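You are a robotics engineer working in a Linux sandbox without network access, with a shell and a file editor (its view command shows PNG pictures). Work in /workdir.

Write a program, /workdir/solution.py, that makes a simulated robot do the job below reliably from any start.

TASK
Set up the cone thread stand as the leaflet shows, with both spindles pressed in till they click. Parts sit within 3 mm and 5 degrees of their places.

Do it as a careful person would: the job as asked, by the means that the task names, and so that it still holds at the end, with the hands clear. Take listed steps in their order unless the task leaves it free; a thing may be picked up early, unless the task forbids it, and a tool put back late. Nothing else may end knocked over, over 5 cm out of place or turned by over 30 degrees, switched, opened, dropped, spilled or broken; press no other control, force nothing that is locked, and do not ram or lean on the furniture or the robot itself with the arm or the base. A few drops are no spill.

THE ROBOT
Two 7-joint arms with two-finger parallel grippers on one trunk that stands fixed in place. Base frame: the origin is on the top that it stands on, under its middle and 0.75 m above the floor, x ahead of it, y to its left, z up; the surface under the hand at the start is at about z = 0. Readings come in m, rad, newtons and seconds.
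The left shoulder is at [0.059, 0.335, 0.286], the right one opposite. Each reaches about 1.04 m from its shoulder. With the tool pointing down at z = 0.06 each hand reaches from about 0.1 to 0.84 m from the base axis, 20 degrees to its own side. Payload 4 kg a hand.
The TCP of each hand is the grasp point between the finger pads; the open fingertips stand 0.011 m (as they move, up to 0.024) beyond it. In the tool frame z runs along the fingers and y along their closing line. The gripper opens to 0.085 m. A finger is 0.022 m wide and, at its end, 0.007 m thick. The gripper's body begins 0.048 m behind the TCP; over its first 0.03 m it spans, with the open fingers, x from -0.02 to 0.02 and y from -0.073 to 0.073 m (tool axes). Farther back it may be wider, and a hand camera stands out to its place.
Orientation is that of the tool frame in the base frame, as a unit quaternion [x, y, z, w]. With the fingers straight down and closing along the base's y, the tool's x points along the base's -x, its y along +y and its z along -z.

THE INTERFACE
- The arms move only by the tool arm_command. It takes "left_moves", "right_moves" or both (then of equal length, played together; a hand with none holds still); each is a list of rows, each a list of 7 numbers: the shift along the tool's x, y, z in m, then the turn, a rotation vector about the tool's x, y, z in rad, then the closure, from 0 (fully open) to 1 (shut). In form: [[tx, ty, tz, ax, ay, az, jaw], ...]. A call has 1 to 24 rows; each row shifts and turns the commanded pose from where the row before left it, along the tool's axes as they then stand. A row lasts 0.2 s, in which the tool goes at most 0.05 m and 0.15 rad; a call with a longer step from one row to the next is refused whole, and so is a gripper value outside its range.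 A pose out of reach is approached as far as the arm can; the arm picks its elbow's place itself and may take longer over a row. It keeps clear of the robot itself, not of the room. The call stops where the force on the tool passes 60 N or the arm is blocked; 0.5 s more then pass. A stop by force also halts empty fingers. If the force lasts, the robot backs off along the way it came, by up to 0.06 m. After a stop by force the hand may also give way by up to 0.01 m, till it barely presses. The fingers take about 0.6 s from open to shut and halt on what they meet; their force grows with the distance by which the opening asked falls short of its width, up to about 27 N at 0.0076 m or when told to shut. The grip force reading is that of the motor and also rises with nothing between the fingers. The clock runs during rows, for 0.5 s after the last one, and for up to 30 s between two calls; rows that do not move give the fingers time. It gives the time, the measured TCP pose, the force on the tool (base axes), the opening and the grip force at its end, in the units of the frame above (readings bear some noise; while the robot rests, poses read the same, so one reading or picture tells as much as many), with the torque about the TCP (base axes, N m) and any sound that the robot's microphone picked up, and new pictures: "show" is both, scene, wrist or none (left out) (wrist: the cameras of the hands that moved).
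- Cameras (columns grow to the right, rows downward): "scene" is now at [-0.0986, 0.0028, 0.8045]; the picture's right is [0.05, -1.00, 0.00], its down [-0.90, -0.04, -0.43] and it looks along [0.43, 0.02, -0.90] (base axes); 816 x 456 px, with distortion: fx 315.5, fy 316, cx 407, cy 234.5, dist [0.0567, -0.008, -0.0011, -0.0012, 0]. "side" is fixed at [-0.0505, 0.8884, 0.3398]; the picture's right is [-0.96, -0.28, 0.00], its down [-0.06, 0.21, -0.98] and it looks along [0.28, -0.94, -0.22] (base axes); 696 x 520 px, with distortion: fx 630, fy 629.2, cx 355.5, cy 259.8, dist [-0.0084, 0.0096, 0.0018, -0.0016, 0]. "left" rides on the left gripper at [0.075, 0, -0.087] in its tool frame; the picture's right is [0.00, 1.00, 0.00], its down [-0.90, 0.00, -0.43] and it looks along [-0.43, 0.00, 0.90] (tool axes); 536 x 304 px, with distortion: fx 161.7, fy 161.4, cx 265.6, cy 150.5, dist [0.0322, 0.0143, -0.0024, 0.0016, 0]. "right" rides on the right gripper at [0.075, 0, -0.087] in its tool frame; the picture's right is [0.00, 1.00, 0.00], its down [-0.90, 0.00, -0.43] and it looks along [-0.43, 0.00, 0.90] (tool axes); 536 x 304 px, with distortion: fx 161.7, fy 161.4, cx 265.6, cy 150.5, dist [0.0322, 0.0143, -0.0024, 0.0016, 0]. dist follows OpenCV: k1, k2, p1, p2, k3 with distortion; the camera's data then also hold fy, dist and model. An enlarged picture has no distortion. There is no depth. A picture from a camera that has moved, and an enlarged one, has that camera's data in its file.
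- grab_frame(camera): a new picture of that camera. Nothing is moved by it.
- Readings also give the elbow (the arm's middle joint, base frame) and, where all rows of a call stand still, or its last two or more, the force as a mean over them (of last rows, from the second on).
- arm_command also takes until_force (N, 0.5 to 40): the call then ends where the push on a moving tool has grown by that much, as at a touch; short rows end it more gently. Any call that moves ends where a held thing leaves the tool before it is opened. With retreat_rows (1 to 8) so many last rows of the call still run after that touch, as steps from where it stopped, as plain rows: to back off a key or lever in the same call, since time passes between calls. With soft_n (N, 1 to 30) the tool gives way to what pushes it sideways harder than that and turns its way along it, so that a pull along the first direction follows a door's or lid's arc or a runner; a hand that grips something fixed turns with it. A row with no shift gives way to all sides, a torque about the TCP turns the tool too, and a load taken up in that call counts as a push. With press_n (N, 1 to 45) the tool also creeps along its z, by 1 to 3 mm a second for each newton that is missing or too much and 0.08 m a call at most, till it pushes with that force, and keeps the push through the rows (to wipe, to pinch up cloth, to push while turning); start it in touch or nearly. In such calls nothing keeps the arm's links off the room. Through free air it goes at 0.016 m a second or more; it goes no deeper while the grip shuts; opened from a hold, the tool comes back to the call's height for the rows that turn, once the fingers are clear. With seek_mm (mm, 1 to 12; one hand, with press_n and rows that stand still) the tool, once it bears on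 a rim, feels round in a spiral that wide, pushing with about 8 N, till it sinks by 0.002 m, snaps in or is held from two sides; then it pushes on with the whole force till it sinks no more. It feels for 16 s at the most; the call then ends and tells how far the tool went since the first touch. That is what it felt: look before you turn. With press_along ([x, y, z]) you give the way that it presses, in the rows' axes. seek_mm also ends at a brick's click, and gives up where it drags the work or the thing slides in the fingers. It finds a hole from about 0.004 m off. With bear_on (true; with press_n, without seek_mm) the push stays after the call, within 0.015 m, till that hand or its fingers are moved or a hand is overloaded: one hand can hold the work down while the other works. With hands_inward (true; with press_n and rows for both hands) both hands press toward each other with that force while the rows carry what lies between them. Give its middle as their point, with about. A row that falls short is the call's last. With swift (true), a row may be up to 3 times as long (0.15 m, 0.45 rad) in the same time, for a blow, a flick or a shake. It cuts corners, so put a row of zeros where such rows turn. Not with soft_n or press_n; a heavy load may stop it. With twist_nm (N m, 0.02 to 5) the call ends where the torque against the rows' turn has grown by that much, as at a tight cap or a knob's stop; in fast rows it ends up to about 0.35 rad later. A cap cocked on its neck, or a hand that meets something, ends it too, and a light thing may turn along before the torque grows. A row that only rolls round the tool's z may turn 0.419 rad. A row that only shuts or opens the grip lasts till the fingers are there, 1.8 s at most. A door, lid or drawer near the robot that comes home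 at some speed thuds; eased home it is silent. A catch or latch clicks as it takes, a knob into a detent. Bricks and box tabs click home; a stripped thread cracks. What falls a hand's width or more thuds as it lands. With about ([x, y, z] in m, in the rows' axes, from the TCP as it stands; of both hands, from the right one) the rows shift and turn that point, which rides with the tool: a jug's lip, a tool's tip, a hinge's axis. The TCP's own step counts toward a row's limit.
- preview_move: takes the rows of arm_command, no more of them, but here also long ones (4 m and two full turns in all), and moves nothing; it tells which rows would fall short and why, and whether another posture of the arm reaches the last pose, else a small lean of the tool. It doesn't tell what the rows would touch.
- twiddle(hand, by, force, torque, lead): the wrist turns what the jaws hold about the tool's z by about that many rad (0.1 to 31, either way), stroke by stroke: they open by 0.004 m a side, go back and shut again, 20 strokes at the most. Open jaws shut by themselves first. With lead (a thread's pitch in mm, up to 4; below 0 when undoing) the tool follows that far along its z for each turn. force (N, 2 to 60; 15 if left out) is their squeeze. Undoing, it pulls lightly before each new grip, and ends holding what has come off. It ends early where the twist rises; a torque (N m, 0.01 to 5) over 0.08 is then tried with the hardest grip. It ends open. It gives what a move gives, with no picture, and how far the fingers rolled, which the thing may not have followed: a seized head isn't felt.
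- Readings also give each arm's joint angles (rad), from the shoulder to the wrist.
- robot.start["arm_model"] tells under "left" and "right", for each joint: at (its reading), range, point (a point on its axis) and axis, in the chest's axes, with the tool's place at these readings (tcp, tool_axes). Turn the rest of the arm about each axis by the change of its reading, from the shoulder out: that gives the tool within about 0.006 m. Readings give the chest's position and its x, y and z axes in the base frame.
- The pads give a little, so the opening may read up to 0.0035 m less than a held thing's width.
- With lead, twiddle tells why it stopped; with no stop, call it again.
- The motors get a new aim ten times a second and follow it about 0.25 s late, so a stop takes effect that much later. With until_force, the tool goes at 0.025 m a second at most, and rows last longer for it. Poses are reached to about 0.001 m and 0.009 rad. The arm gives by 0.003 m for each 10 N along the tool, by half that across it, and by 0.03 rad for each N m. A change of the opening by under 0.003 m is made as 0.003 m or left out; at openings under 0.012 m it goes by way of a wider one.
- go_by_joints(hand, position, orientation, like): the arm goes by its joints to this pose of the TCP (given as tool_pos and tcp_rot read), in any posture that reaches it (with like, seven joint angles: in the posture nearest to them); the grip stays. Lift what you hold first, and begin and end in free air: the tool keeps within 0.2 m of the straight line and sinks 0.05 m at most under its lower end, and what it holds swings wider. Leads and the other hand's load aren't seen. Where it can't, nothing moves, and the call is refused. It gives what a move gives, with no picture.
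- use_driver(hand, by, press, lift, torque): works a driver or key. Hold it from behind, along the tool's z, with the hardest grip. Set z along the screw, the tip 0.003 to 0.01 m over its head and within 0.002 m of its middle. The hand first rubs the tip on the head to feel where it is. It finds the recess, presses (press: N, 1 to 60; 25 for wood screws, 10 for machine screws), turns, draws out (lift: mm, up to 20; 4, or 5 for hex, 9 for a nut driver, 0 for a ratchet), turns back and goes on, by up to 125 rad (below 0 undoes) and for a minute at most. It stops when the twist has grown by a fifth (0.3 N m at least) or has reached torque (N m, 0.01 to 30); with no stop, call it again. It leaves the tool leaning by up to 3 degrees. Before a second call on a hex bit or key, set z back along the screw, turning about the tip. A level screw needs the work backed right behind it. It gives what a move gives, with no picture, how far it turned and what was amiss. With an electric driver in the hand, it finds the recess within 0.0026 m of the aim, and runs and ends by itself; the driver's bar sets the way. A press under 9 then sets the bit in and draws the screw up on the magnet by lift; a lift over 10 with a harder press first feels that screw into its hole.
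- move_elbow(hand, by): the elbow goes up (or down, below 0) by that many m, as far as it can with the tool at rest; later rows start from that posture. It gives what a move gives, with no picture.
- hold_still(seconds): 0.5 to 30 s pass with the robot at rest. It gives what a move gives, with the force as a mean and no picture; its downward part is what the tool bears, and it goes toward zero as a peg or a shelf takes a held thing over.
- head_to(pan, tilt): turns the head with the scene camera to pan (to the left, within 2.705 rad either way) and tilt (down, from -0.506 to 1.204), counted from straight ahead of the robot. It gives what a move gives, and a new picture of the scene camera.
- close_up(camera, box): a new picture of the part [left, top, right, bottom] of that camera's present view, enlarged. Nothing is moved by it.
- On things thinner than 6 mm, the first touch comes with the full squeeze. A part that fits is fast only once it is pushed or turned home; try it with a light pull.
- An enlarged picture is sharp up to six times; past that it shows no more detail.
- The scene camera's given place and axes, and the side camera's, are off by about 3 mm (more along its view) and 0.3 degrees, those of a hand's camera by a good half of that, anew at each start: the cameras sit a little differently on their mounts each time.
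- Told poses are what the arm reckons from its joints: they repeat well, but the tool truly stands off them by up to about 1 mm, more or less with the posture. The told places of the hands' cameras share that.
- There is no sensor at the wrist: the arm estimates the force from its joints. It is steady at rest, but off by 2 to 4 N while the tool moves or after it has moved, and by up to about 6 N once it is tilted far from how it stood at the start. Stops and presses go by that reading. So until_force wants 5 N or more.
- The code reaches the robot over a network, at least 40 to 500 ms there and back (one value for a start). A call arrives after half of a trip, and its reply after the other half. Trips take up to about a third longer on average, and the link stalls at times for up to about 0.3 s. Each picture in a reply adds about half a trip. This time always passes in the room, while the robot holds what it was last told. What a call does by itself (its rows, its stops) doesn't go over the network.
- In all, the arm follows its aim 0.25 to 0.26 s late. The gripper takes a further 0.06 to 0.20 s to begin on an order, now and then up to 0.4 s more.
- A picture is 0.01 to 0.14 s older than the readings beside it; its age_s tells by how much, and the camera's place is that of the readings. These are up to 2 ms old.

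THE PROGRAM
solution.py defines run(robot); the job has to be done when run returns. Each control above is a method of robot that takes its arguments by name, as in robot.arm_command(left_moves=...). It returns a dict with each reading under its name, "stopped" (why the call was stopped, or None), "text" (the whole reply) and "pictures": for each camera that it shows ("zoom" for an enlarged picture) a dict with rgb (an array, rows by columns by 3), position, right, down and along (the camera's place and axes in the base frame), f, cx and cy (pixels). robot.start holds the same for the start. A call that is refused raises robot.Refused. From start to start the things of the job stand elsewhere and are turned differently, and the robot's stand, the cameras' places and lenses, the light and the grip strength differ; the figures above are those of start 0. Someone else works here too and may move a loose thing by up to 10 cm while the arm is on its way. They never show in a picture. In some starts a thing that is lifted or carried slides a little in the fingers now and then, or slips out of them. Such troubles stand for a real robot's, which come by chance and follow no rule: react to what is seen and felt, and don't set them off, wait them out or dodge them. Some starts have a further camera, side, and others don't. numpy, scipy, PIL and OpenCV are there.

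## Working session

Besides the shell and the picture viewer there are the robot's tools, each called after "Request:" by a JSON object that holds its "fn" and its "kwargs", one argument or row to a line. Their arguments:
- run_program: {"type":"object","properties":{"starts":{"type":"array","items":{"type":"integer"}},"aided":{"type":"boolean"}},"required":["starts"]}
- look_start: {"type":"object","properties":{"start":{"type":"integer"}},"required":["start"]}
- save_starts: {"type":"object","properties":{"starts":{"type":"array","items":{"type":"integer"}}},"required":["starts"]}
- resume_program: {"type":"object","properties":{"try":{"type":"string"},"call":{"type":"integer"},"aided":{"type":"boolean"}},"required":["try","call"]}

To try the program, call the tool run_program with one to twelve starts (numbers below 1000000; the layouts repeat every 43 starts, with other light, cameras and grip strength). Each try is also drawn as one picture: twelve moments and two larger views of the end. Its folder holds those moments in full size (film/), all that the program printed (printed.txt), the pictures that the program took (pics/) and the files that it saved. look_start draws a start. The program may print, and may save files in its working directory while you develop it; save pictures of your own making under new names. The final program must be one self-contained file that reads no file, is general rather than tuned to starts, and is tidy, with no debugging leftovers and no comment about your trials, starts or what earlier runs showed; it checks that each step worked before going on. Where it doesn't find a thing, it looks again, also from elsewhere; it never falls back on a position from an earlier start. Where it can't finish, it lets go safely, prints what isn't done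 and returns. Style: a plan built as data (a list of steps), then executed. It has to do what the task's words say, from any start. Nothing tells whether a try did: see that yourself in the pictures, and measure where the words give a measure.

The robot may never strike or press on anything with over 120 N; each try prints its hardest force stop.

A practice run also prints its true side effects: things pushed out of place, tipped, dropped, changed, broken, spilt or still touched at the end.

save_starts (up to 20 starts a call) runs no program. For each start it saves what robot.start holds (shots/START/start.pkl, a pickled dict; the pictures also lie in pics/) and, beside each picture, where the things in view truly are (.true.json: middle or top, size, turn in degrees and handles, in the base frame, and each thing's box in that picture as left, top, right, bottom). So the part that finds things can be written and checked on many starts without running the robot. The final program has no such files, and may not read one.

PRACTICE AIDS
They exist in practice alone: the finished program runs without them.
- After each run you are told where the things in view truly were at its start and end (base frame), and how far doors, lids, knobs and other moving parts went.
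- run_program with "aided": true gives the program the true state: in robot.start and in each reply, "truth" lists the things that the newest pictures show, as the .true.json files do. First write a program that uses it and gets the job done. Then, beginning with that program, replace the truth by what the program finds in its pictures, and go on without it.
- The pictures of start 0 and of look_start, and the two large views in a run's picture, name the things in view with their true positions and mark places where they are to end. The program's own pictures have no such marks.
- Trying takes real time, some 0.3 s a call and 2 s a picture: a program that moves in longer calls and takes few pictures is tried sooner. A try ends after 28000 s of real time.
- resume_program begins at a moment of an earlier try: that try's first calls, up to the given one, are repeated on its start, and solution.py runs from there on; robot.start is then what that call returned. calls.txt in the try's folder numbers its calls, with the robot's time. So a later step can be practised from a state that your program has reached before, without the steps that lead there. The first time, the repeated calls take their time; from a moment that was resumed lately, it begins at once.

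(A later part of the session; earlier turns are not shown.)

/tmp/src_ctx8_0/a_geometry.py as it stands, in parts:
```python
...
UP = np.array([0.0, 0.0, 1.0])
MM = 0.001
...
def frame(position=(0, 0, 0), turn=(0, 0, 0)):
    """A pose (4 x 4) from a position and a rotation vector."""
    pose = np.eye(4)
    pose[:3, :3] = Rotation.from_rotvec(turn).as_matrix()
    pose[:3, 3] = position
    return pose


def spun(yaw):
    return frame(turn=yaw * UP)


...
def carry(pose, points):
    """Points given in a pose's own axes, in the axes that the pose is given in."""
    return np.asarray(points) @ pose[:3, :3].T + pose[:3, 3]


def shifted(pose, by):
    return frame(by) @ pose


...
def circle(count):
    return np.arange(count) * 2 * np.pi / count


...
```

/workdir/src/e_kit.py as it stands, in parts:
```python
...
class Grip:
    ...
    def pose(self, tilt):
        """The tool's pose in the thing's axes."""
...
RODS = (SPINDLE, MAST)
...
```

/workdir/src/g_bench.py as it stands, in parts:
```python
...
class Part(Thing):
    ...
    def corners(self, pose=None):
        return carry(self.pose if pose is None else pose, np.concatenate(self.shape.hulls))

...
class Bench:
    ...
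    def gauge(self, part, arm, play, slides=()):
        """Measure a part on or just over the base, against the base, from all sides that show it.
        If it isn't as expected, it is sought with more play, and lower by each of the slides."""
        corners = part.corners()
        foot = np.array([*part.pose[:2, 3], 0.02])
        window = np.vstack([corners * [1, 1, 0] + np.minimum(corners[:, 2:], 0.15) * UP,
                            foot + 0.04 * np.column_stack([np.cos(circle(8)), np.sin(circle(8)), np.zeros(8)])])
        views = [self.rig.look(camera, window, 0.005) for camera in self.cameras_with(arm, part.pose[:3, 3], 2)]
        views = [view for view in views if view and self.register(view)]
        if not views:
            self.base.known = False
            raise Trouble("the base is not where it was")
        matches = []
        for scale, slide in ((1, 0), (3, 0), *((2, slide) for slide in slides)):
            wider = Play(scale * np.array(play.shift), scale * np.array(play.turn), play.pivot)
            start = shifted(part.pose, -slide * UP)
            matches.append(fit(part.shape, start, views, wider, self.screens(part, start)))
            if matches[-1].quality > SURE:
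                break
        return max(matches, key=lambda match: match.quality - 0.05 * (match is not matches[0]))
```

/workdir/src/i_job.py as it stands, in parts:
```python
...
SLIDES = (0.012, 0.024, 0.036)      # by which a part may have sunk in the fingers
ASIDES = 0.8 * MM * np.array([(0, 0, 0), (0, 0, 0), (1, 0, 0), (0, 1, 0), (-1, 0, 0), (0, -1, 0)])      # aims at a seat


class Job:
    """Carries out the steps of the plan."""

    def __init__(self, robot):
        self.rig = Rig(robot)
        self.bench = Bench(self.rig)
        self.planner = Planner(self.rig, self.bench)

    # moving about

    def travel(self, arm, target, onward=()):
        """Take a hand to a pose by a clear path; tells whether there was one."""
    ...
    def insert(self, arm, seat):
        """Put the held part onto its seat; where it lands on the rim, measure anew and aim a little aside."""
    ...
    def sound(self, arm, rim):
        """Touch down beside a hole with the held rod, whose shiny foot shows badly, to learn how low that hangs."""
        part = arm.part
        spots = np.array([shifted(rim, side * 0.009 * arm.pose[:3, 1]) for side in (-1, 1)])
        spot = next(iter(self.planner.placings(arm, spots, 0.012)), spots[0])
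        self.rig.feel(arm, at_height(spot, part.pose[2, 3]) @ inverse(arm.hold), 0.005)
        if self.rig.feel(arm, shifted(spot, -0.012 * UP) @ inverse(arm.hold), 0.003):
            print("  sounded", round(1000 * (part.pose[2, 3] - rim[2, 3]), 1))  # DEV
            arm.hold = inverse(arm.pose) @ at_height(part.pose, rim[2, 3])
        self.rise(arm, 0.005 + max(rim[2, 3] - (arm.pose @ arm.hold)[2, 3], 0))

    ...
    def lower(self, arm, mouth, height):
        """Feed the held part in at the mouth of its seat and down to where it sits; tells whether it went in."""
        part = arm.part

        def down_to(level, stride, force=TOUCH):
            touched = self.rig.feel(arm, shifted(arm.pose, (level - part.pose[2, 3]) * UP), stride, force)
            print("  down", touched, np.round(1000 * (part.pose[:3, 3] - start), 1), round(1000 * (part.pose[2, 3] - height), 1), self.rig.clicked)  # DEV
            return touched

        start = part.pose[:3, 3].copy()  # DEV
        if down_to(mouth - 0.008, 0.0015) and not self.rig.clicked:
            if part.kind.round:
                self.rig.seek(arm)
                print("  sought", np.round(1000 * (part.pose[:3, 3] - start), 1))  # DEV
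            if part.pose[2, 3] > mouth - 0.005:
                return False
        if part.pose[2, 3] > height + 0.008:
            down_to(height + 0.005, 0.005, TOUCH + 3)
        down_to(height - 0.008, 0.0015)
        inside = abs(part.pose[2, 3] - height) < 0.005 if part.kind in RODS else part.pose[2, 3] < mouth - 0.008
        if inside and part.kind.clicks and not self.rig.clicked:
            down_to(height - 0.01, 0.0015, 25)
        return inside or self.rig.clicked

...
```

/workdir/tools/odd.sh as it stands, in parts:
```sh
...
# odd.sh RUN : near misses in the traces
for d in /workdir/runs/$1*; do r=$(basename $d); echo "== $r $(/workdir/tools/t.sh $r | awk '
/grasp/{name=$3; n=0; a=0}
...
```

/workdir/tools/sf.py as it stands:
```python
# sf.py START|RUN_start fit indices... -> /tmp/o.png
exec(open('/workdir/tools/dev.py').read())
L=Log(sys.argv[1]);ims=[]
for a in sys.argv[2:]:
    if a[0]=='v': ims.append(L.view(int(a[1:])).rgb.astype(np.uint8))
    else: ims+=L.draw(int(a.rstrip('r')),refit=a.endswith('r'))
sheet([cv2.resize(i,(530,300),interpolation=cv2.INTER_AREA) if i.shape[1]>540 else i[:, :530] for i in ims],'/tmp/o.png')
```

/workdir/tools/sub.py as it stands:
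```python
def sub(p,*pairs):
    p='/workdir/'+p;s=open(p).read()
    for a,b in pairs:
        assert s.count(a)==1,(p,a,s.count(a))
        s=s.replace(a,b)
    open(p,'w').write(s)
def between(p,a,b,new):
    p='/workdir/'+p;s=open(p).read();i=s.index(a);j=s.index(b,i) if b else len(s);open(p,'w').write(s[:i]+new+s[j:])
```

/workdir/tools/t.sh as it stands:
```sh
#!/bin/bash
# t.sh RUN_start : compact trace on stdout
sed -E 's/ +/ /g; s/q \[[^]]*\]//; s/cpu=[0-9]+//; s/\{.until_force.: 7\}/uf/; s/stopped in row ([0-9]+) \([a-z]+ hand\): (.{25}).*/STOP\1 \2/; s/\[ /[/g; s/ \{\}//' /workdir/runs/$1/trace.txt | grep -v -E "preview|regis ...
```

```bash
cd /workdir && for r in 030_start99 030_start103; do tools/t.sh $r | awk '/grasp .* mast/{f=1} f' | grep -E "align|down|sounded|seated" | cut -c1-100; done; grep -h -B0 -A0 -E "seated" runs/0{19,2,3}*/trace.txt | wc -l; for f in runs/0{18,19,2,3}*/trace.txt; do grep -B2 "done: stand the mast" $f | grep seated; done | sed -E 's/[][]/ /g' | awk '{printf "%s ",$4}'; echo; grep -l "mast is not home" runs/*/printed.txt; tools/t.sh 030_start113 | grep -B12 -A8 sought | cut -c1-130
```

```text
 sounded 0.4
 align mast [-8.73 6.05 -1.35] 0.69 [0.7 0.85 0.58] [0.22 0.22 0.26]
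 align mast [-0.38 -0.79 -0.11] 0.3 [0.69 0.88 0.62] [0.22 0.22 0.25]
 down True [0. 0.4 -2.8] 25.7 False
 sounded -0.3
 align mast [-7.99 5.76 -1.72] 0.28 [0.73 0.87 0.56] [0.22 0.22 0.26]
 align mast [0.2 -0.49 0.23] 0.29 [0.69 0.88 0.6 ] [0.22 0.22 0.24]
 down True [0. -0.9 -3.1] 25.9 False
 sounded 0.1
 align mast [-5.87 5.6 -2.27] 0.36 [0.73 0.88 0.57] [0.22 0.22 0.26]
 align mast [0.17 0.76 0.02] 0.35 [0.72 0.89 0.63] [0.22 0.22 0.26]
 down False [-0.7 0.3 -10.4] 18.3 False
 down False [-0.4 0.2 -23.6] 5.1 False
 down True [-0.3 -0.8 -29.4] -0.7 False
 seated [-0.85 0.74 -1.32] 0.4 [0.7 0.81 0.62]
 sounded 1.0
 align mast [-3.39 7.06 -3.07] 0.31 [0.71 0.67 0.74] [0.25 0.23 0.25]
 align mast [0.1 -0.5 -0.01] 0.55 [0.75 0.72 0.78] [0.25 0.24 0.25]
 down True [-0.3 0.2 -2. ] 27.3 False
 sounded 1.2
 align mast [-4.14 7.86 -3.07] 0.2 [0.71 0.68 0.7 ] [0.25 0.23 0.25]
 align mast [0.14 0.22 -0.72] 0.33 [0.7 0.72 0.76] [0.25 0.24 0.25]
 down False [0.6 -0.2 -10.6] 18.2 False
 down False [-0. -0.1 -23.8] 5.0 False
 down True [0.5 0.5 -28.7] 0.1 False
 seated [-0.35 0.02 1.11] 0.1 [0.76 0.58 0.73]
721
-1.13 -0.02 0.41 -0.67 -0.28 -0.12 0.79 1.1 -1.38 0.27 -1.64 -0.52 -0.8 -1.3 1.53 -0.42 1.38 0.39 0.68 2.81 0.59 0.28 -0.18 -1.16 -0.36 0.31 1.19 -0.53 0.37 -0.29 2.11 -0.28 -0.97 0.25 1.27 0.55 -0.14 0.08 1.52 -0.09 0.1 0.2 -2.14 1.11 0.23 0.88 2.08 0.17 0.38 -0.34 0.32 1.11 -1.32 
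runs/018_start3/printed.txt
runs/018_start4/printed.txt
#99 t=147  right 16 uf [0.262, -0.2181, 0.1066] F [-0.7, -0.8, 3.1] w 0.0075  STOP15 the force on the tool cha
 sounded -1.8
#100 t=148  right 1 [0.2615, -0.2183, 0.1116] F [0.3, -0.3, 0.9] w 0.0075  
 fit175 gauge SPINDLE ['r59', 's60', 'l61'] q0.60/0.60 [0.68 0.46 0.64] [0.62 0.46 0.62] at [258.4 -219.4 25.3] moved [2.1 1.5 -0.
 align spindle [-6.28 6.65 -1.83] 0.56 [0.68 0.46 0.64] [0.39 0.65 0.32]
#104 t=150  right 3 uf [0.2565, -0.2113, 0.1098] F [0.5, -1.2, 2.3] w 0.0075  
#105 t=150  right 1 uf [0.2563, -0.2116, 0.1097] F [0.3, -1.2, 2.5] w 0.0075  
 fit179 gauge SPINDLE ['r62', 's63', 'l64'] q0.73/0.73 [0.8 0.65 0.72] [0.61 0.44 0.64] at [252. -212.5 23.4] moved [-0.5 0.2 0. ]
 align spindle [0.15 -0.27 0.01] 0.42 [0.8 0.65 0.72] [0.36 0.62 0.31]
#109 t=153  right 8 uf [0.2559, -0.2113, 0.1063] F [-1.1, 0.5, 1.7] w 0.0075  STOP5 the force on the tool cha
 down True [-1.2 -0.3 -3.3] 12.3 False
#110 t=155  right 2 {'press_n': 8, 'seek_mm': 4, 'press_along': [0.5100795517086107, 0.0026717366288084576, 0.8601230800020015]} [
 sought [-1. -0.7 -16.1]
#111 t=157  right 6 uf [0.2559, -0.2118, 0.0936] F [-0.7, 0.5, 2.5] w 0.0075  STOP4 the force on the tool cha
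 down True [-1.1 -0.5 -16.1] -0.4 True
#112 t=158  right 1 [0.2562, -0.2116, 0.0935] F [0.4, 1.1, 1.8] w 0.0275  
#113 t=159  right 4 [0.2928, -0.1931, 0.1629] F [-1.3, 0.6, 1.7] w 0.0275  
 fit183 gauge SPINDLE ['r65', 's66', 'l67'] q0.72/0.72 [0.8 0.75 0.61] [1. 1. 1.] at [252.2 -212.7 7.6] moved [0.1 0.1 -0.2] lean 
 seated [0.06 0.1 -0.18] 0.3 [0.8 0.75 0.61]
done: press the left spindle into the base
#117 t=163  right 1 [0.2924, -0.1932, 0.1625] F [-1.3, 0.5, 1.8] w 0.0245  
```

```bash
cd /workdir && cat > /tmp/e.py <<'E'
import sys; sys.path.insert(0,'/workdir/tools')
from sub import *
between('src/i_job.py','ASIDES =','\n\n\nclass Job','''ASIDES = [0 * UP] * 2 + [0.8 * MM * spun(heading)[:3, 0] for heading in 3 * circle(8)]      # aims at a seat, in turn''')
sub('src/i_job.py',("shifted(spot, -0.012 * UP)","shifted(spot, -0.02 * UP)"),("height) < 0.005 if part.kind in RODS","height) < 0.004 if part.kind in RODS"))
sub('src/g_bench.py',("""        corners = part.corners()
        foot = np.array([*part.pose[:2, 3], 0.02])
        window = np.vstack([corners * [1, 1, 0] + np.minimum(corners[:, 2:], 0.15) * UP,
                            foot + 0.04 * np.column_stack([np.cos(circle(8)), np.sin(circle(8)), np.zeros(8)])])
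""","""        ring = [carry(frame((*part.pose[:2, 3], 0.02), heading * UP), (0.04, 0, 0)) for heading in circle(8)]
        window = np.vstack([np.minimum(part.corners(), (1, 1, 0.15 if part is arm.part else 1)), ring])
"""))
E
python3 /tmp/e.py; cat tools/inject.py; (cat tools/inject.py; echo 'INJECT=("mast",); SEED=1') > /tmp/exp.py; ./build.sh dev /tmp/exp.py
```

```text
_call3 = Rig.call
def _call4(self, control, **kw):
    r = _call3(self, control, **kw)
    if r.get("truth"): self.truth = r["truth"]
    return r
Rig.call = _call4
_bring = Job.bring
_DROPPED = set()
def _bring2(self, arm, goals, rise):
    part, rig, pl = arm.part, self.rig, self.planner
    if part.name in _DROPPED or part.name not in INJECT or rise == LIFT: return _bring(self, arm, goals, rise)
    _DROPPED.add(part.name)
    self.park(rig.other(arm))
    rng = np.random.default_rng(int(abs(rig.robot.start["left_tool_pos"][0]) * 1e4) + len(_DROPPED) + SEED)
    g = pl.placings(arm, goals, rise)[0]
    path = pl.route(arm, shifted(g @ inverse(arm.hold), rise * UP))
    k = int(len(path) * rng.uniform(0.15, 0.8)); rows = rig.rows(arm, path[:k + 2])
    for row in rows[max(k - 2, 0):]: row[6] = 1 - min(arm.gripped + 20, 85) / 85
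    arm.part = None; arm.asked = min(arm.gripped + 20, 85)
    for f in range(0, len(rows), 24): rig.call("arm_command", **{arm.name + "_moves": rows[f:f + 24]})
    part.pose = arm.pose @ arm.hold; part.known = False
    raise Trouble("INJECTED drop of " + part.name)
Job.bring = _bring2
_spot = Bench.spot
def _spot2(self, part, views):
    ok = _spot(self, part, views)
    if part.name in _DROPPED:
        t = [(t["centre"], t["tilt"]) for t in self.rig.call("grab_frame", camera="scene").get("truth") or [] if part.name.split()[-1] in t["name"] and "board" not in t["name"]]
        trace("  spot", part.name, ok, np.round(part.middle()[:3, 3], 3), round(lean_of(part.pose) / DEG), t)
    return ok
Bench.spot = _spot2
2106 solution.py
```

Request:
{"fn": "run_program", "kwargs": {
  "starts": [44,45,46,48,51,60]
}}

```text
start 44: the program ran to its end; ended at 527 s after 492 calls; force stops 0; side effects: none; picture: runs/031_start44/film.png
truly, at the start (base frame, m): thread stand base middle [0.313, -0.012, 0.017], turned -18.0 degrees; cone holder middle [0.295, 0.307, 0.027], turned -86.0 degrees; thread cone middle [0.251, -0.332, 0.051], turned 102.0 degrees; cone holder middle [0.217, 0.177, 0.027], turned -97.0 degrees; thread cone middle [0.287, -0.197, 0.051], turned 25.0 degrees; guide mast middle [0.36, -0.247, 0.121], turned -88.0 degrees; spindle middle [0.36, 0.285, 0.051], turned -90.0 degrees; spindle middle [0.36, 0.235, 0.051], turned -90.0 degrees; thread stand leaflet middle [0.551, -0.081, 0.133], turned -89.0 degrees; spindle board middle [0.305, 0.235, 0.012], turned -90.0 degrees; thread cone board middle [0.3, -0.248, 0.017], turned -88.0 degrees; doll quilt middle [0.434, 0.464, 0.021], its own corners [[0.407, 0.5, 0.001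], [0.343, 0.368, 0.013], [0.494, 0.375, 0.001], [0.448, 0.553, 0.005]], 28% lying open
truly, at the end (base frame, m): thread stand base middle [0.313, -0.012, 0.017], turned -18.0 degrees; cone holder middle [0.369, -0.03, 0.039], turned -133.0 degrees; thread cone middle [0.258, 0.006, 0.067], turned 140.0 degrees; cone holder middle [0.259, 0.006, 0.039], turned -41.0 degrees; thread cone middle [0.369, -0.029, 0.067], turned 160.0 degrees; guide mast middle [0.314, -0.012, 0.12], turned 162.0 degrees; spindle middle [0.369, -0.03, 0.05], turned -168.0 degrees; spindle middle [0.258, 0.005, 0.05], turned -48.0 degrees; doll quilt middle [0.434, 0.464, 0.021], its own corners [[0.407, 0.5, 0.001], [0.343, 0.368, 0.013], [0.494, 0.375, 0.001], [0.448, 0.553, 0.005]], 28% lying open; thread cone board middle [0.3, -0.248, 0.017], turned -89.0 degrees; spindle board middle [0.305, 0.235, 0.012], turned -90.0 degrees
done: press the left spindle into the base
done: press the right spindle into the base
done: slide a holder onto the left spindle
done: slide a holder onto the right spindle
done: set the red cone on the left holder
set the blue cone on the right holder: the blue cone is not where it was
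done: set the blue cone on the right holder
stand the mast in its socket, eyes over the cones: INJECTED drop of mast
stand the mast in its socket, eyes over the cones: the mast slipped out of the fingers
stand the mast in its socket, eyes over the cones: no way to move the mast
stand the mast in its socket, eyes over the cones: no way to carry the mast to its place
done: stand the mast in its socket, eyes over the cones

start 45: the program ran to its end; ended at 615 s after 399 calls; force stops 0; side effects: none; picture: runs/031_start45/film.png
truly, at the start (base frame, m): thread stand base middle [0.246, 0.015, 0.017], turned -72.0 degrees; cone holder middle [0.373, 0.146, 0.019], turned -145.0 degrees; thread cone middle [0.193, -0.362, 0.043], turned -68.0 degrees; cone holder middle [0.302, 0.302, 0.027], turned -7.0 degrees; thread cone middle [0.318, -0.164, 0.051], turned 105.0 degrees; guide mast middle [0.377, -0.228, 0.121], turned -84.0 degrees; spindle middle [0.362, 0.322, 0.051], turned -81.0 degrees; spindle middle [0.37, 0.273, 0.051], turned -81.0 degrees; thread stand leaflet middle [0.569, 0.096, 0.133], turned -92.0 degrees; thread cone board middle [0.317, -0.233, 0.017], turned -84.0 degrees; spindle board middle [0.316, 0.264, 0.012], turned -81.0 degrees; doll quilt middle [0.434, 0.464, 0.021], its own corners [[0.407, 0.5, 0.001], [0.343, 0.368, 0.013], [0.494, 0.375, 0.001], [0.448, 0.553, 0.005]], 28% lying open
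truly, at the end (base frame, m): thread stand base middle [0.246, 0.015, 0.017], turned -72.0 degrees; cone holder middle [0.227, 0.07, 0.039], turned -62.0 degrees; thread cone middle [0.227, 0.07, 0.067], turned -49.0 degrees; cone holder middle [0.264, -0.041, 0.039], turned -18.0 degrees; thread cone middle [0.265, -0.04, 0.067], turned -81.0 degrees; guide mast middle [0.246, 0.015, 0.12], turned 108.0 degrees; spindle middle [0.264, -0.04, 0.05], turned -87.0 degrees; spindle middle [0.228, 0.07, 0.05], turned -102.0 degrees; doll quilt middle [0.434, 0.464, 0.021], its own corners [[0.407, 0.5, 0.001], [0.343, 0.368, 0.013], [0.494, 0.375, 0.001], [0.448, 0.553, 0.005]], 28% lying open; spindle board middle [0.315, 0.264, 0.012], turned -81.0 degrees; thread cone board middle [0.317, -0.233, 0.017], turned -84.0 degrees; thread stand leaflet middle [0.569, 0.096, 0.133], turned -92.0 degrees
done: press the left spindle into the base
done: press the right spindle into the base
done: slide a holder onto the left spindle
done: slide a holder onto the right spindle
done: set the red cone on the left holder
set the blue cone on the right holder: the blue cone slipped out of the fingers
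set the blue cone on the right holder: the blue cone had to be moved first
done: set the blue cone on the right holder
stand the mast in its socket, eyes over the cones: INJECTED drop of mast
done: stand the mast in its socket, eyes over the cones

start 46: the program ran to its end; ended at 1614 s after 1620 calls; force stops 0; side effects: none; picture: runs/031_start46/film.png
truly, at the start (base frame, m): thread stand base middle [0.31, 0.007, 0.017], turned 6.0 degrees; cone holder middle [0.314, 0.279, 0.027], turned -117.0 degrees; thread cone middle [0.234, -0.365, 0.043], turned 46.0 degrees; cone holder middle [0.324, 0.19, 0.027], turned -100.0 degrees; thread cone middle [0.268, -0.159, 0.051], turned -159.0 degrees; guide mast middle [0.363, -0.239, 0.121], turned -91.0 degrees; spindle middle [0.376, 0.307, 0.051], turned -90.0 degrees; spindle middle [0.377, 0.257, 0.051], turned -90.0 degrees; thread stand leaflet middle [0.576, -0.079, 0.133], turned -88.0 degrees; spindle board middle [0.322, 0.257, 0.012], turned -90.0 degrees; thread cone board middle [0.303, -0.238, 0.017], turned -91.0 degrees
truly, at the end (base frame, m): thread stand base middle [0.31, 0.007, 0.017], turned 6.0 degrees; cone holder middle [0.368, 0.013, 0.039], turned -95.0 degrees; thread cone middle [0.251, 0.003, 0.067], turned 53.0 degrees; cone holder middle [0.252, 0.002, 0.039], turned -79.0 degrees; thread cone middle [0.369, 0.014, 0.067], turned 159.0 degrees; guide mast middle [0.31, 0.007, 0.12], turned 4.0 degrees; spindle middle [0.252, 0.002, 0.05], turned -130.0 degrees; spindle middle [0.368, 0.013, 0.05], turned 156.0 degrees; doll quilt middle [0.434, 0.464, 0.021], its own corners [[0.407, 0.5, 0.001], [0.343, 0.368, 0.013], [0.494, 0.375, 0.001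], [0.448, 0.553, 0.005]], 28% lying open; spindle board middle [0.322, 0.257, 0.012], turned -90.0 degrees; thread cone board middle [0.303, -0.238, 0.017], turned -91.0 degrees
done: press the left spindle into the base
done: press the right spindle into the base
done: slide a holder onto the left spindle
done: slide a holder onto the right spindle
done: set the red cone on the left holder
done: set the blue cone on the right holder
stand the mast in its socket, eyes over the cones: INJECTED drop of mast
stand the mast in its socket, eyes over the cones: the mast had to be moved first
stand the mast in its socket, eyes over the cones: the mast did not go in
stand the mast in its socket, eyes over the cones: the mast did not go in
stand the mast in its socket, eyes over the cones: the mast did not go in
stand the mast in its socket, eyes over the cones: the mast did not go in
stand the mast in its socket, eyes over the cones: the mast did not go in
stand the mast in its socket, eyes over the cones: the mast did not go in
stand the mast in its socket, eyes over the cones: the mast is not where it was
done: stand the mast in its socket, eyes over the cones

start 48: the program ran to its end; ended at 506 s after 363 calls; force stops 0; side effects: none; picture: runs/031_start48/film.png
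truly, at the start (base frame, m): thread stand base middle [0.235, 0.025, 0.017], turned 113.0 degrees; cone holder middle [0.396, 0.133, 0.019], turned -93.0 degrees; thread cone middle [0.236, -0.324, 0.051], turned 151.0 degrees; cone holder middle [0.234, 0.207, 0.025], turned 111.0 degrees; thread cone middle [0.16, -0.096, 0.023], turned -162.0 degrees; guide mast middle [0.354, -0.253, 0.121], turned -91.0 degrees; spindle middle [0.378, 0.31, 0.051], turned -82.0 degrees; spindle middle [0.386, 0.26, 0.051], turned -82.0 degrees; thread stand leaflet middle [0.546, -0.105, 0.133], turned -93.0 degrees; spindle board middle [0.331, 0.252, 0.012], turned -82.0 degrees; thread cone board middle [0.294, -0.253, 0.017], turned -91.0 degrees; doll quilt middle [0.434, 0.464, 0.021], its own corners [[0.407, 0.5, 0.001], [0.343, 0.368, 0.013], [0.494, 0.375, 0.001], [0.448, 0.553, 0.005]], 28% lying open
truly, at the end (base frame, m): thread stand base middle [0.235, 0.025, 0.017], turned 113.0 degrees; cone holder middle [0.258, -0.028, 0.039], turned -40.0 degrees; thread cone middle [0.256, -0.028, 0.067], turned 176.0 degrees; cone holder middle [0.212, 0.078, 0.039], turned 131.0 degrees; thread cone middle [0.212, 0.078, 0.067], turned 35.0 degrees; guide mast middle [0.236, 0.025, 0.12], turned -67.0 degrees; spindle middle [0.212, 0.078, 0.05], turned -127.0 degrees; spindle middle [0.258, -0.028, 0.05], turned -96.0 degrees; doll quilt middle [0.434, 0.464, 0.021], its own corners [[0.407, 0.5, 0.001], [0.343, 0.368, 0.013], [0.494, 0.375, 0.001], [0.448, 0.553, 0.005]], 28% lying open; spindle board middle [0.331, 0.252, 0.012], turned -82.0 degrees; thread cone board middle [0.294, -0.252, 0.017], turned -91.0 degrees; thread stand leaflet middle [0.546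, -0.105, 0.133], turned -93.0 degrees
done: press the left spindle into the base
done: press the right spindle into the base
done: slide a holder onto the left spindle
done: slide a holder onto the right spindle
done: set the red cone on the left holder
done: set the blue cone on the right holder
stand the mast in its socket, eyes over the cones: INJECTED drop of mast
done: stand the mast in its socket, eyes over the cones

start 51: the program ran to its end; ended at 528 s after 375 calls; force stops 0; side effects: none; picture: runs/031_start51/film.png
truly, at the start (base frame, m): thread stand base middle [0.282, -0.025, 0.017], turned 91.0 degrees; cone holder middle [0.195, 0.184, 0.019], turned 82.0 degrees; thread cone middle [0.136, -0.256, 0.023], turned 82.0 degrees; cone holder middle [0.38, 0.194, 0.027], turned 81.0 degrees; thread cone middle [0.288, -0.178, 0.051], turned 21.0 degrees; guide mast middle [0.365, -0.245, 0.121], turned -90.0 degrees; spindle middle [0.363, 0.287, 0.051], turned -84.0 degrees; spindle middle [0.369, 0.237, 0.051], turned -84.0 degrees; spindle board middle [0.314, 0.231, 0.012], turned -84.0 degrees; thread stand leaflet middle [0.556, -0.086, 0.133], turned -83.0 degrees; thread cone board middle [0.305, -0.245, 0.017], turned -90.0 degrees; doll quilt middle [0.434, 0.464, 0.021], its own corners [[0.407, 0.5, 0.001], [0.343, 0.368, 0.013], [0.494, 0.376, 0.001], [0.448, 0.553, 0.005]], 28% lying open
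truly, at the end (base frame, m): thread stand base middle [0.282, -0.025, 0.017], turned 91.0 degrees; cone holder middle [0.28, 0.034, 0.039], turned 87.0 degrees; thread cone middle [0.283, -0.081, 0.067], turned -167.0 degrees; cone holder middle [0.283, -0.082, 0.039], turned 143.0 degrees; thread cone middle [0.28, 0.034, 0.067], turned -19.0 degrees; guide mast middle [0.282, -0.025, 0.12], turned 93.0 degrees; spindle middle [0.281, 0.033, 0.05], turned -119.0 degrees; spindle middle [0.283, -0.083, 0.05], turned -44.0 degrees; doll quilt middle [0.434, 0.464, 0.021], its own corners [[0.407, 0.5, 0.001], [0.343, 0.368, 0.013], [0.494, 0.376, 0.001], [0.448, 0.553, 0.005]], 28% lying open; thread cone board middle [0.305, -0.245, 0.017], turned -90.0 degrees; spindle board middle [0.314, 0.231, 0.012], turned -84.0 degrees
done: press the left spindle into the base
done: press the right spindle into the base
done: slide a holder onto the left spindle
done: slide a holder onto the right spindle
set the red cone on the left holder: the hand met something on its way to the red cone
set the red cone on the left holder: the red cone had to be moved first
done: set the red cone on the left holder
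done: set the blue cone on the right holder
stand the mast in its socket, eyes over the cones: INJECTED drop of mast
done: stand the mast in its socket, eyes over the cones

start 60: the program ran to its end; ended at 574 s after 387 calls; force stops 0; side effects: none; picture: runs/031_start60/film.png
truly, at the start (base frame, m): thread stand base middle [0.243, -0.125, 0.017], turned 24.0 degrees; cone holder middle [0.242, 0.127, 0.027], turned 26.0 degrees; thread cone middle [0.194, -0.442, 0.051], turned -110.0 degrees; cone holder middle [0.201, 0.025, 0.027], turned -81.0 degrees; thread cone middle [0.131, -0.25, 0.023], turned 42.0 degrees; guide mast middle [0.324, -0.389, 0.121], turned -92.0 degrees; spindle middle [0.311, 0.128, 0.051], turned -91.0 degrees; spindle middle [0.31, 0.078, 0.051], turned -91.0 degrees; thread stand leaflet middle [0.504, -0.201, 0.133], turned -84.0 degrees; thread cone board middle [0.264, -0.387, 0.017], turned -92.0 degrees; spindle board middle [0.255, 0.079, 0.012], turned -91.0 degrees
truly, at the end (base frame, m): thread stand base middle [0.243, -0.125, 0.017], turned 24.0 degrees; cone holder middle [0.19, -0.149, 0.039], turned 88.0 degrees; thread cone middle [0.191, -0.149, 0.067], turned -71.0 degrees; cone holder middle [0.297, -0.101, 0.039], turned -147.0 degrees; thread cone middle [0.297, -0.1, 0.067], turned 171.0 degrees; guide mast middle [0.243, -0.125, 0.12], turned 24.0 degrees; spindle middle [0.296, -0.101, 0.05], turned -126.0 degrees; spindle middle [0.191, -0.149, 0.05], turned -156.0 degrees; doll quilt middle [0.384, 0.314, 0.021], its own corners [[0.357, 0.35, 0.001], [0.293, 0.218, 0.013], [0.444, 0.226, 0.001], [0.398, 0.403, 0.005]], 28% lying open; thread cone board middle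 [0.264, -0.387, 0.017], turned -92.0 degrees; thread stand leaflet middle [0.504, -0.201, 0.133], turned -84.0 degrees
done: press the left spindle into the base
done: press the right spindle into the base
slide a holder onto the left spindle: the holder is not where it was
done: slide a holder onto the left spindle
done: slide a holder onto the right spindle
done: set the red cone on the left holder
done: set the blue cone on the right holder
stand the mast in its socket, eyes over the cones: INJECTED drop of mast
stand the mast in its socket, eyes over the cones: no way to carry the mast to its place
done: stand the mast in its socket, eyes over the cones
```

```bash
cd /workdir && tools/t.sh 031_start46 | awk '/INJECTED/{f=1} f' | grep -E "align|down|sounded|seated|grasp|stand the|gauge|touched" | cut -c1-150 | sed -n 1,50p; echo ...; tools/t.sh 031_start46 | awk '/INJECTED/{f=1} f' | grep -E "grasp|stand the|seated"
```

```text
stand the mast in its socket, eyes over the cones: INJECTED drop of mast
stand the mast in its socket, eyes over the cones: the mast had to be moved first
 grasp right mast tilt 75 pinch cost 10.5
 sounded 42.6
 fit263 gauge MAST ['s155', 'l156'] q0.47/0.47 [0.45 0.53] [0.68 0.28] at [311.1 5.2 36.5] moved [0.2 -4.2 -0.5] lean 1.0
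 fit264 gauge MAST ['s155', 'l156'] q0.46/0.46 [0.42 0.54] [0.65 0.28] at [310.8 5.1 36.6] moved [-0. -4.3 -0.3] lean 1.0
 align mast [-2.45 2.39 -0.78] 1.34 [0.45 0.53] [0.39 0.42 0.46]
 fit268 gauge MAST ['s158', 'l159'] q0.49/0.49 [0.47 0.53] [0.68 0.28] at [310. 7.7 35.2] moved [0.5 0. -0.1] lean 0.4
 fit269 gauge MAST ['s158', 'l159'] q0.48/0.48 [0.47 0.48] [0.66 0.28] at [307.8 7.2 34.6] moved [-1.7 -0.5 -0.7] lean 0.7
 align mast [-1.37 -0.19 0.44] 1.25 [0.47 0.53] [0.39 0.38 0.43]
 down True [0.4 0. -3.6] 25.4 False
 sounded -0.6
 fit273 gauge MAST ['s161', 'l162'] q0.46/0.46 [0.45 0.5 ] [0.68 0.27] at [317.4 8.4 36.9] moved [0.6 -0.4 -0.3] lean 0.4
 fit274 gauge MAST ['s161', 'l162'] q0.47/0.47 [0.46 0.5 ] [0.68 0.27] at [317.2 8.4 36.4] moved [0.4 -0.4 -0.9] lean 0.4
 align mast [-8.73 -0.89 -1.26] 1.87 [0.45 0.5 ] [0.4 0.42 0.46]
 fit278 gauge MAST ['s164', 'l165'] q0.48/0.48 [0.46 0.53] [0.72 0.28] at [308. 7.5 35.5] moved [-0.7 -0. -0.1] lean 0.5
 fit279 gauge MAST ['s164', 'l165'] q0.47/0.47 [0.46 0.49] [0.71 0.28] at [307.6 7.2 34.6] moved [-1.2 -0.2 -1.1] lean 0.5
 align mast [0.63 0.1 0.13] 0.6 [0.46 0.53] [0.38 0.38 0.43]
 down True [0.5 1.2 -3.8] 25.5 False
 sounded -0.4
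 fit283 gauge MAST ['s167', 'l168'] q0.43/0.43 [0.4 0.5] [0.7 0.28] at [317.4 7.5 37.3] moved [-0.3 -0.7 -0.2] lean 0.3
 fit284 gauge MAST ['s167', 'l168'] q0.46/0.46 [0.44 0.49] [0.7 0.28] at [317.4 7.2 36.6] moved [-0.3 -0.9 -0.8] lean 0.4
 align mast [-8.23 -0.58 -1.8 ] 0.19 [0.4 0.5] [0.39 0.4 0.44]
 fit288 gauge MAST ['s170', 'l171'] q0.45/0.45 [0.43 0.5 ] [0.71 0.28] at [310.2 8.6 36.1] moved [1.2 1.7 0.4] lean 0.8
 fit289 gauge MAST ['s170', 'l171'] q0.44/0.44 [0.43 0.48] [0.71 0.28] at [309.2 7.3 34.6] moved [0.3 0.4 -1.1] lean 0.4
 align mast [-0.76 -1.1 -0.38] 1.19 [0.43 0.5 ] [0.39 0.38 0.42]
 down True [-0.2 1. -2.9] 26.3 False
 sounded 0.4
 fit293 gauge MAST ['s173', 'l174'] q0.44/0.44 [0.43 0.47] [0.69 0.28] at [317.4 6.5 36.9] moved [-0.5 -2.2 -0.4] lean 0.8
 fit294 gauge MAST ['s173', 'l174'] q0.45/0.45 [0.44 0.46] [0.69 0.28] at [317.4 6.1 36.3] moved [-0.5 -2.6 -1. ] lean 0.9
 align mast [-9.83 -0.63 -1.56] 0.23 [0.43 0.47] [0.39 0.41 0.45]
 fit298 gauge MAST ['s176', 'l177'] q0.47/0.47 [0.46 0.51] [0.7 0.28] at [307.3 7. 35.1] moved [-0.5 -0.9 -0.3] lean 0.7
 fit299 gauge MAST ['s176', 'l177'] q0.45/0.45 [0.44 0.49] [0.67 0.28] at [307.5 6.5 34.2] moved [-0.2 -1.4 -1.2] lean 0.8
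 align mast [0.78 1.13 0.62] 0.83 [0.46 0.51] [0.38 0.38 0.42]
 down True [0.6 0.1 -3.4] 25.2 False
 sounded -0.4
 fit303 gauge MAST ['s179', 'l180'] q0.44/0.44 [0.42 0.47] [0.7 0.28] at [317.1 8.1 37.1] moved [0.2 -1.2 -0.3] lean 0.6
 fit304 gauge MAST ['s179', 'l180'] q0.47/0.47 [0.47 0.47] [0.67 0.27] at [317.4 6.1 36.1] moved [0.5 -3.2 -1.3] lean 1.1
 align mast [-8.31 -2.52 -1.75] 0.18 [0.42 0.47] [0.39 0.41 0.45]
 fit308 gauge MAST ['s182', 'l183'] q0.44/0.44 [0.42 0.47] [0.69 0.28] at [307.8 4.8 35.2] moved [-0.7 -1.7 -0.4] lean 0.7
 fit309 gauge MAST ['s182', 'l183'] q0.43/0.43 [0.41 0.47] [0.66 0.28] at [308. 4.7 34.5] moved [-0.5 -1.9 -1.1] lean 0.6
 align mast [0.2 0.18 0.11] 0.21 [0.42 0.47] [0.39 0.41 0.46]
 down True [0.7 0.9 -2.9] 26.0 False
 sounded -0.2
 fit313 gauge MAST ['s185', 'l186'] q0.44/0.44 [0.42 0.49] [0.69 0.28] at [317.4 8.6 37.3] moved [0. -1.2 -0.3] lean 0.2
 fit314 gauge MAST ['s185', 'l186'] q0.42/0.42 [0.39 0.52] [0.69 0.28] at [317.5 8.4 36.4] moved [0.1 -1.4 -1.2] lean 0.2
 align mast [-8.19 -1.68 -1.91] 0.24 [0.42 0.49] [0.39 0.4 0.45]
 fit318 gauge MAST ['s188', 'l189'] q0.47/0.47 [0.44 0.54] [0.71 0.28] at [309. 7.2 35. ] moved [-0.2 -1.3 -0.5] lean 0.5
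 fit319 gauge MAST ['s188', 'l189'] q0.48/0.48 [0.47 0.52] [0.69 0.28] at [307.8 6.9 34.5] moved [-1.4 -1.6 -1. ] lean 0.9
 align mast [0.17 0.93 0.67] 0.48 [0.44 0.54] [0.38 0.39 0.43]
...
stand the mast in its socket, eyes over the cones: INJECTED drop of mast
stand the mast in its socket, eyes over the cones: the mast had to be moved first
 grasp right mast tilt 75 pinch cost 10.5
stand the mast in its socket, eyes over the cones: the mast did not go in
 grasp right mast tilt 75 pinch cost 8.1
stand the mast in its socket, eyes over the cones: the mast did not go in
 grasp right mast tilt 75 pinch cost 8.1
stand the mast in its socket, eyes over the cones: the mast did not go in
 grasp right mast tilt 75 pinch cost 8.2
stand the mast in its socket, eyes over the cones: the mast did not go in
 grasp right mast tilt 75 pinch cost 8.1
stand the mast in its socket, eyes over the cones: the mast did not go in
 grasp right mast tilt 75 pinch cost 8.2
stand the mast in its socket, eyes over the cones: the mast did not go in
stand the mast in its socket, eyes over the cones: the mast is not where it was
 grasp right mast tilt 45 pinch cost 8.2
 seated [0.6 -0.71 -1.81] 0.0 [0.83 0.53 0.75]
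done: stand the mast in its socket, eyes over the cones
```

```bash
cd /workdir && export OMP_NUM_THREADS=1; tools/t.sh 031_start46 | awk '/had to be moved/{f=1} f' | sed -n 1,28p | cut -c1-150; tools/t.sh 031_start46 | grep sounded | awk '{printf "%s ",$2}'; timeout 500 python3 tools/sf.py 031_start46 263 268 v154 v153
```

```text
stand the mast in its socket, eyes over the cones: the mast had to be moved first
#315 t=379  right 15 [0.3503, -0.3699, 0.3675] F [-0.7, 0.2, 0.3] w 0.0  
#316 t=382  right 1 [0.35, -0.3713, 0.3683] F [-1.5, -0.2, -0.7] w 0.0853  
 fit241 spot MAST ['r135', 's136'] q0.12/0.12 [0.13 0.11] [1. 1.] at [361.5 -245.2 5. ] moved [-3.7 -4.6 -2.5] lean 2.2
 fit242 spot MAST ['s137', 'l138'] q0.19/0.19 [0.18 0.2 ] [1. 0.81] at [317.8 6. 8.5] moved [8.5 -1.7 1.9] lean 2.5
 fit251 spot MAST ['s139', 'l140'] q0.63/0.63 [0.79 0.43] [0.97 0.77] at [342.8 -53.5 32.4] moved [12.7 0.6 27.8] lean 97.2
 fit252 spot MAST ['s141', 'l142'] q0.50/0.50 [0.78 0.14] [0.96 0.75] at [358.2 -54.7 8.9] moved [4.6 1.2 -6. ] lean 78.1
 fit253 spot MAST ['s143', 'l144'] q0.63/0.63 [0.67 0.58] [0.98 0.77] at [333.2 182.8 -0.5] moved [10.1 -8.3 -20.9] lean 80.4
 fit254 spot MAST ['s145', 'l146'] q0.62/0.62 [0.63 0.61] [0.98 0.75] at [333.6 187.6 -4.4] moved [1.9 -5. -8.8] lean 80.3
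 fit255 spot MAST ['s147', 'l148'] q0.37/0.37 [0.19 0.58] [1. 0.89] at [333.5 -26.7 21.9] moved [2. -7.1 11.7] lean 83.5
#333 grab_frame ['taken']
 spot mast True [0.336 0.055 0.021] 80 []
#334 t=396  right 1 [0.35, -0.3712, 0.3683] F [-1.5, -0.1, -0.8] w 0.026  
#336 t=402  right 22 [0.3368, 0.0644, 0.1249] F [-0.9, 0.1, -0.7] w 0.026  
 fit256 follow MAST ['r149', 's150'] q0.74/0.74 [0.83 0.69] [0.66 0.98] at [334.4 178.3 -1.1] moved [1.2 -4.5 -0.5] lean 79.6
#339 t=403  right 1 [0.3355, 0.0619, 0.125] F [0.3, 0.8, -1.7] w 0.026  
#340 t=405  right 8 uf [0.3358, 0.0648, 0.0867] F [0.6, 0.3, 0.5] w 0.026  
 fit257 follow MAST ['r151'] q0.88/0.88 [0.88] [0.53] at [334.2 177.6 -2.2] moved [-0.2 -0.7 -1.1] lean 78.7
#342 t=406  right 1 [0.3357, 0.066, 0.0874] F [0.6, -1.0, -0.7] w 0.026  
#343 t=408  right 8 uf [0.3357, 0.0684, 0.0482] F [-0.1, 0.1, 1.4] w 0.026  
 fit258 follow MAST ['r152'] q0.88/0.88 [0.88] [0.49] at [334.3 177.4 -1.4] moved [0.1 -0.2 0.8] lean 78.3
#345 t=411  right 14 uf [0.3363, 0.0686, 0.0443] F [0.2, -0.5, 0.9] w 0.026  STOP9 the force on the tool cha
#346 t=412  right 1 uf [0.336, 0.0686, 0.0452] F [-0.4, -0.4, 0.8] w 0.026  
 grasp right mast tilt 75 pinch cost 10.5
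#347 t=413  right 1 [0.336, 0.0687, 0.0451] F [-0.3, -0.4, 0.9] w 0.0099  
#348 t=414  right 3 [0.3355, 0.0689, 0.0769] F [0.0, 1.1, -2.0] w 0.0099  
#350 t=421  right 24 [0.2267, -0.0154, 0.2205] F [0.6, -0.3, -2.5] w 0.0099  
#351 t=425  right 19 [0.313, -0.0155, 0.1907] F [6.2, 0.6, 17.3] w 0.0099  
-0.0 -0.5 42.6 -0.6 -0.4 0.4 -0.4 -0.2 -0.4 -0.1 -0.4 -0.4 0.2 -0.2 -0.5 0.1 -0.5 -0.5 -0.4 -0.2 -0.7 -0.6 -0.1 0.3 -0.4 0.0 -1.0 -0.6 -0.3 -0.7 -0.4 -1.0 -0.9 -0.5 -1.1 -0.4 -0.8 -0.3 -0.8 -0.3 -0.5 -0.1 -0.8 0.2 -0.9 -0.5 -0.5 -0.5 -0.8 -0.1 -0.3 -0.4 -1.4 1.6 -0.9 -0.5 -0.4 -0.6 -0.3 -0.8 -0.3 -0.3 -0.3 
```

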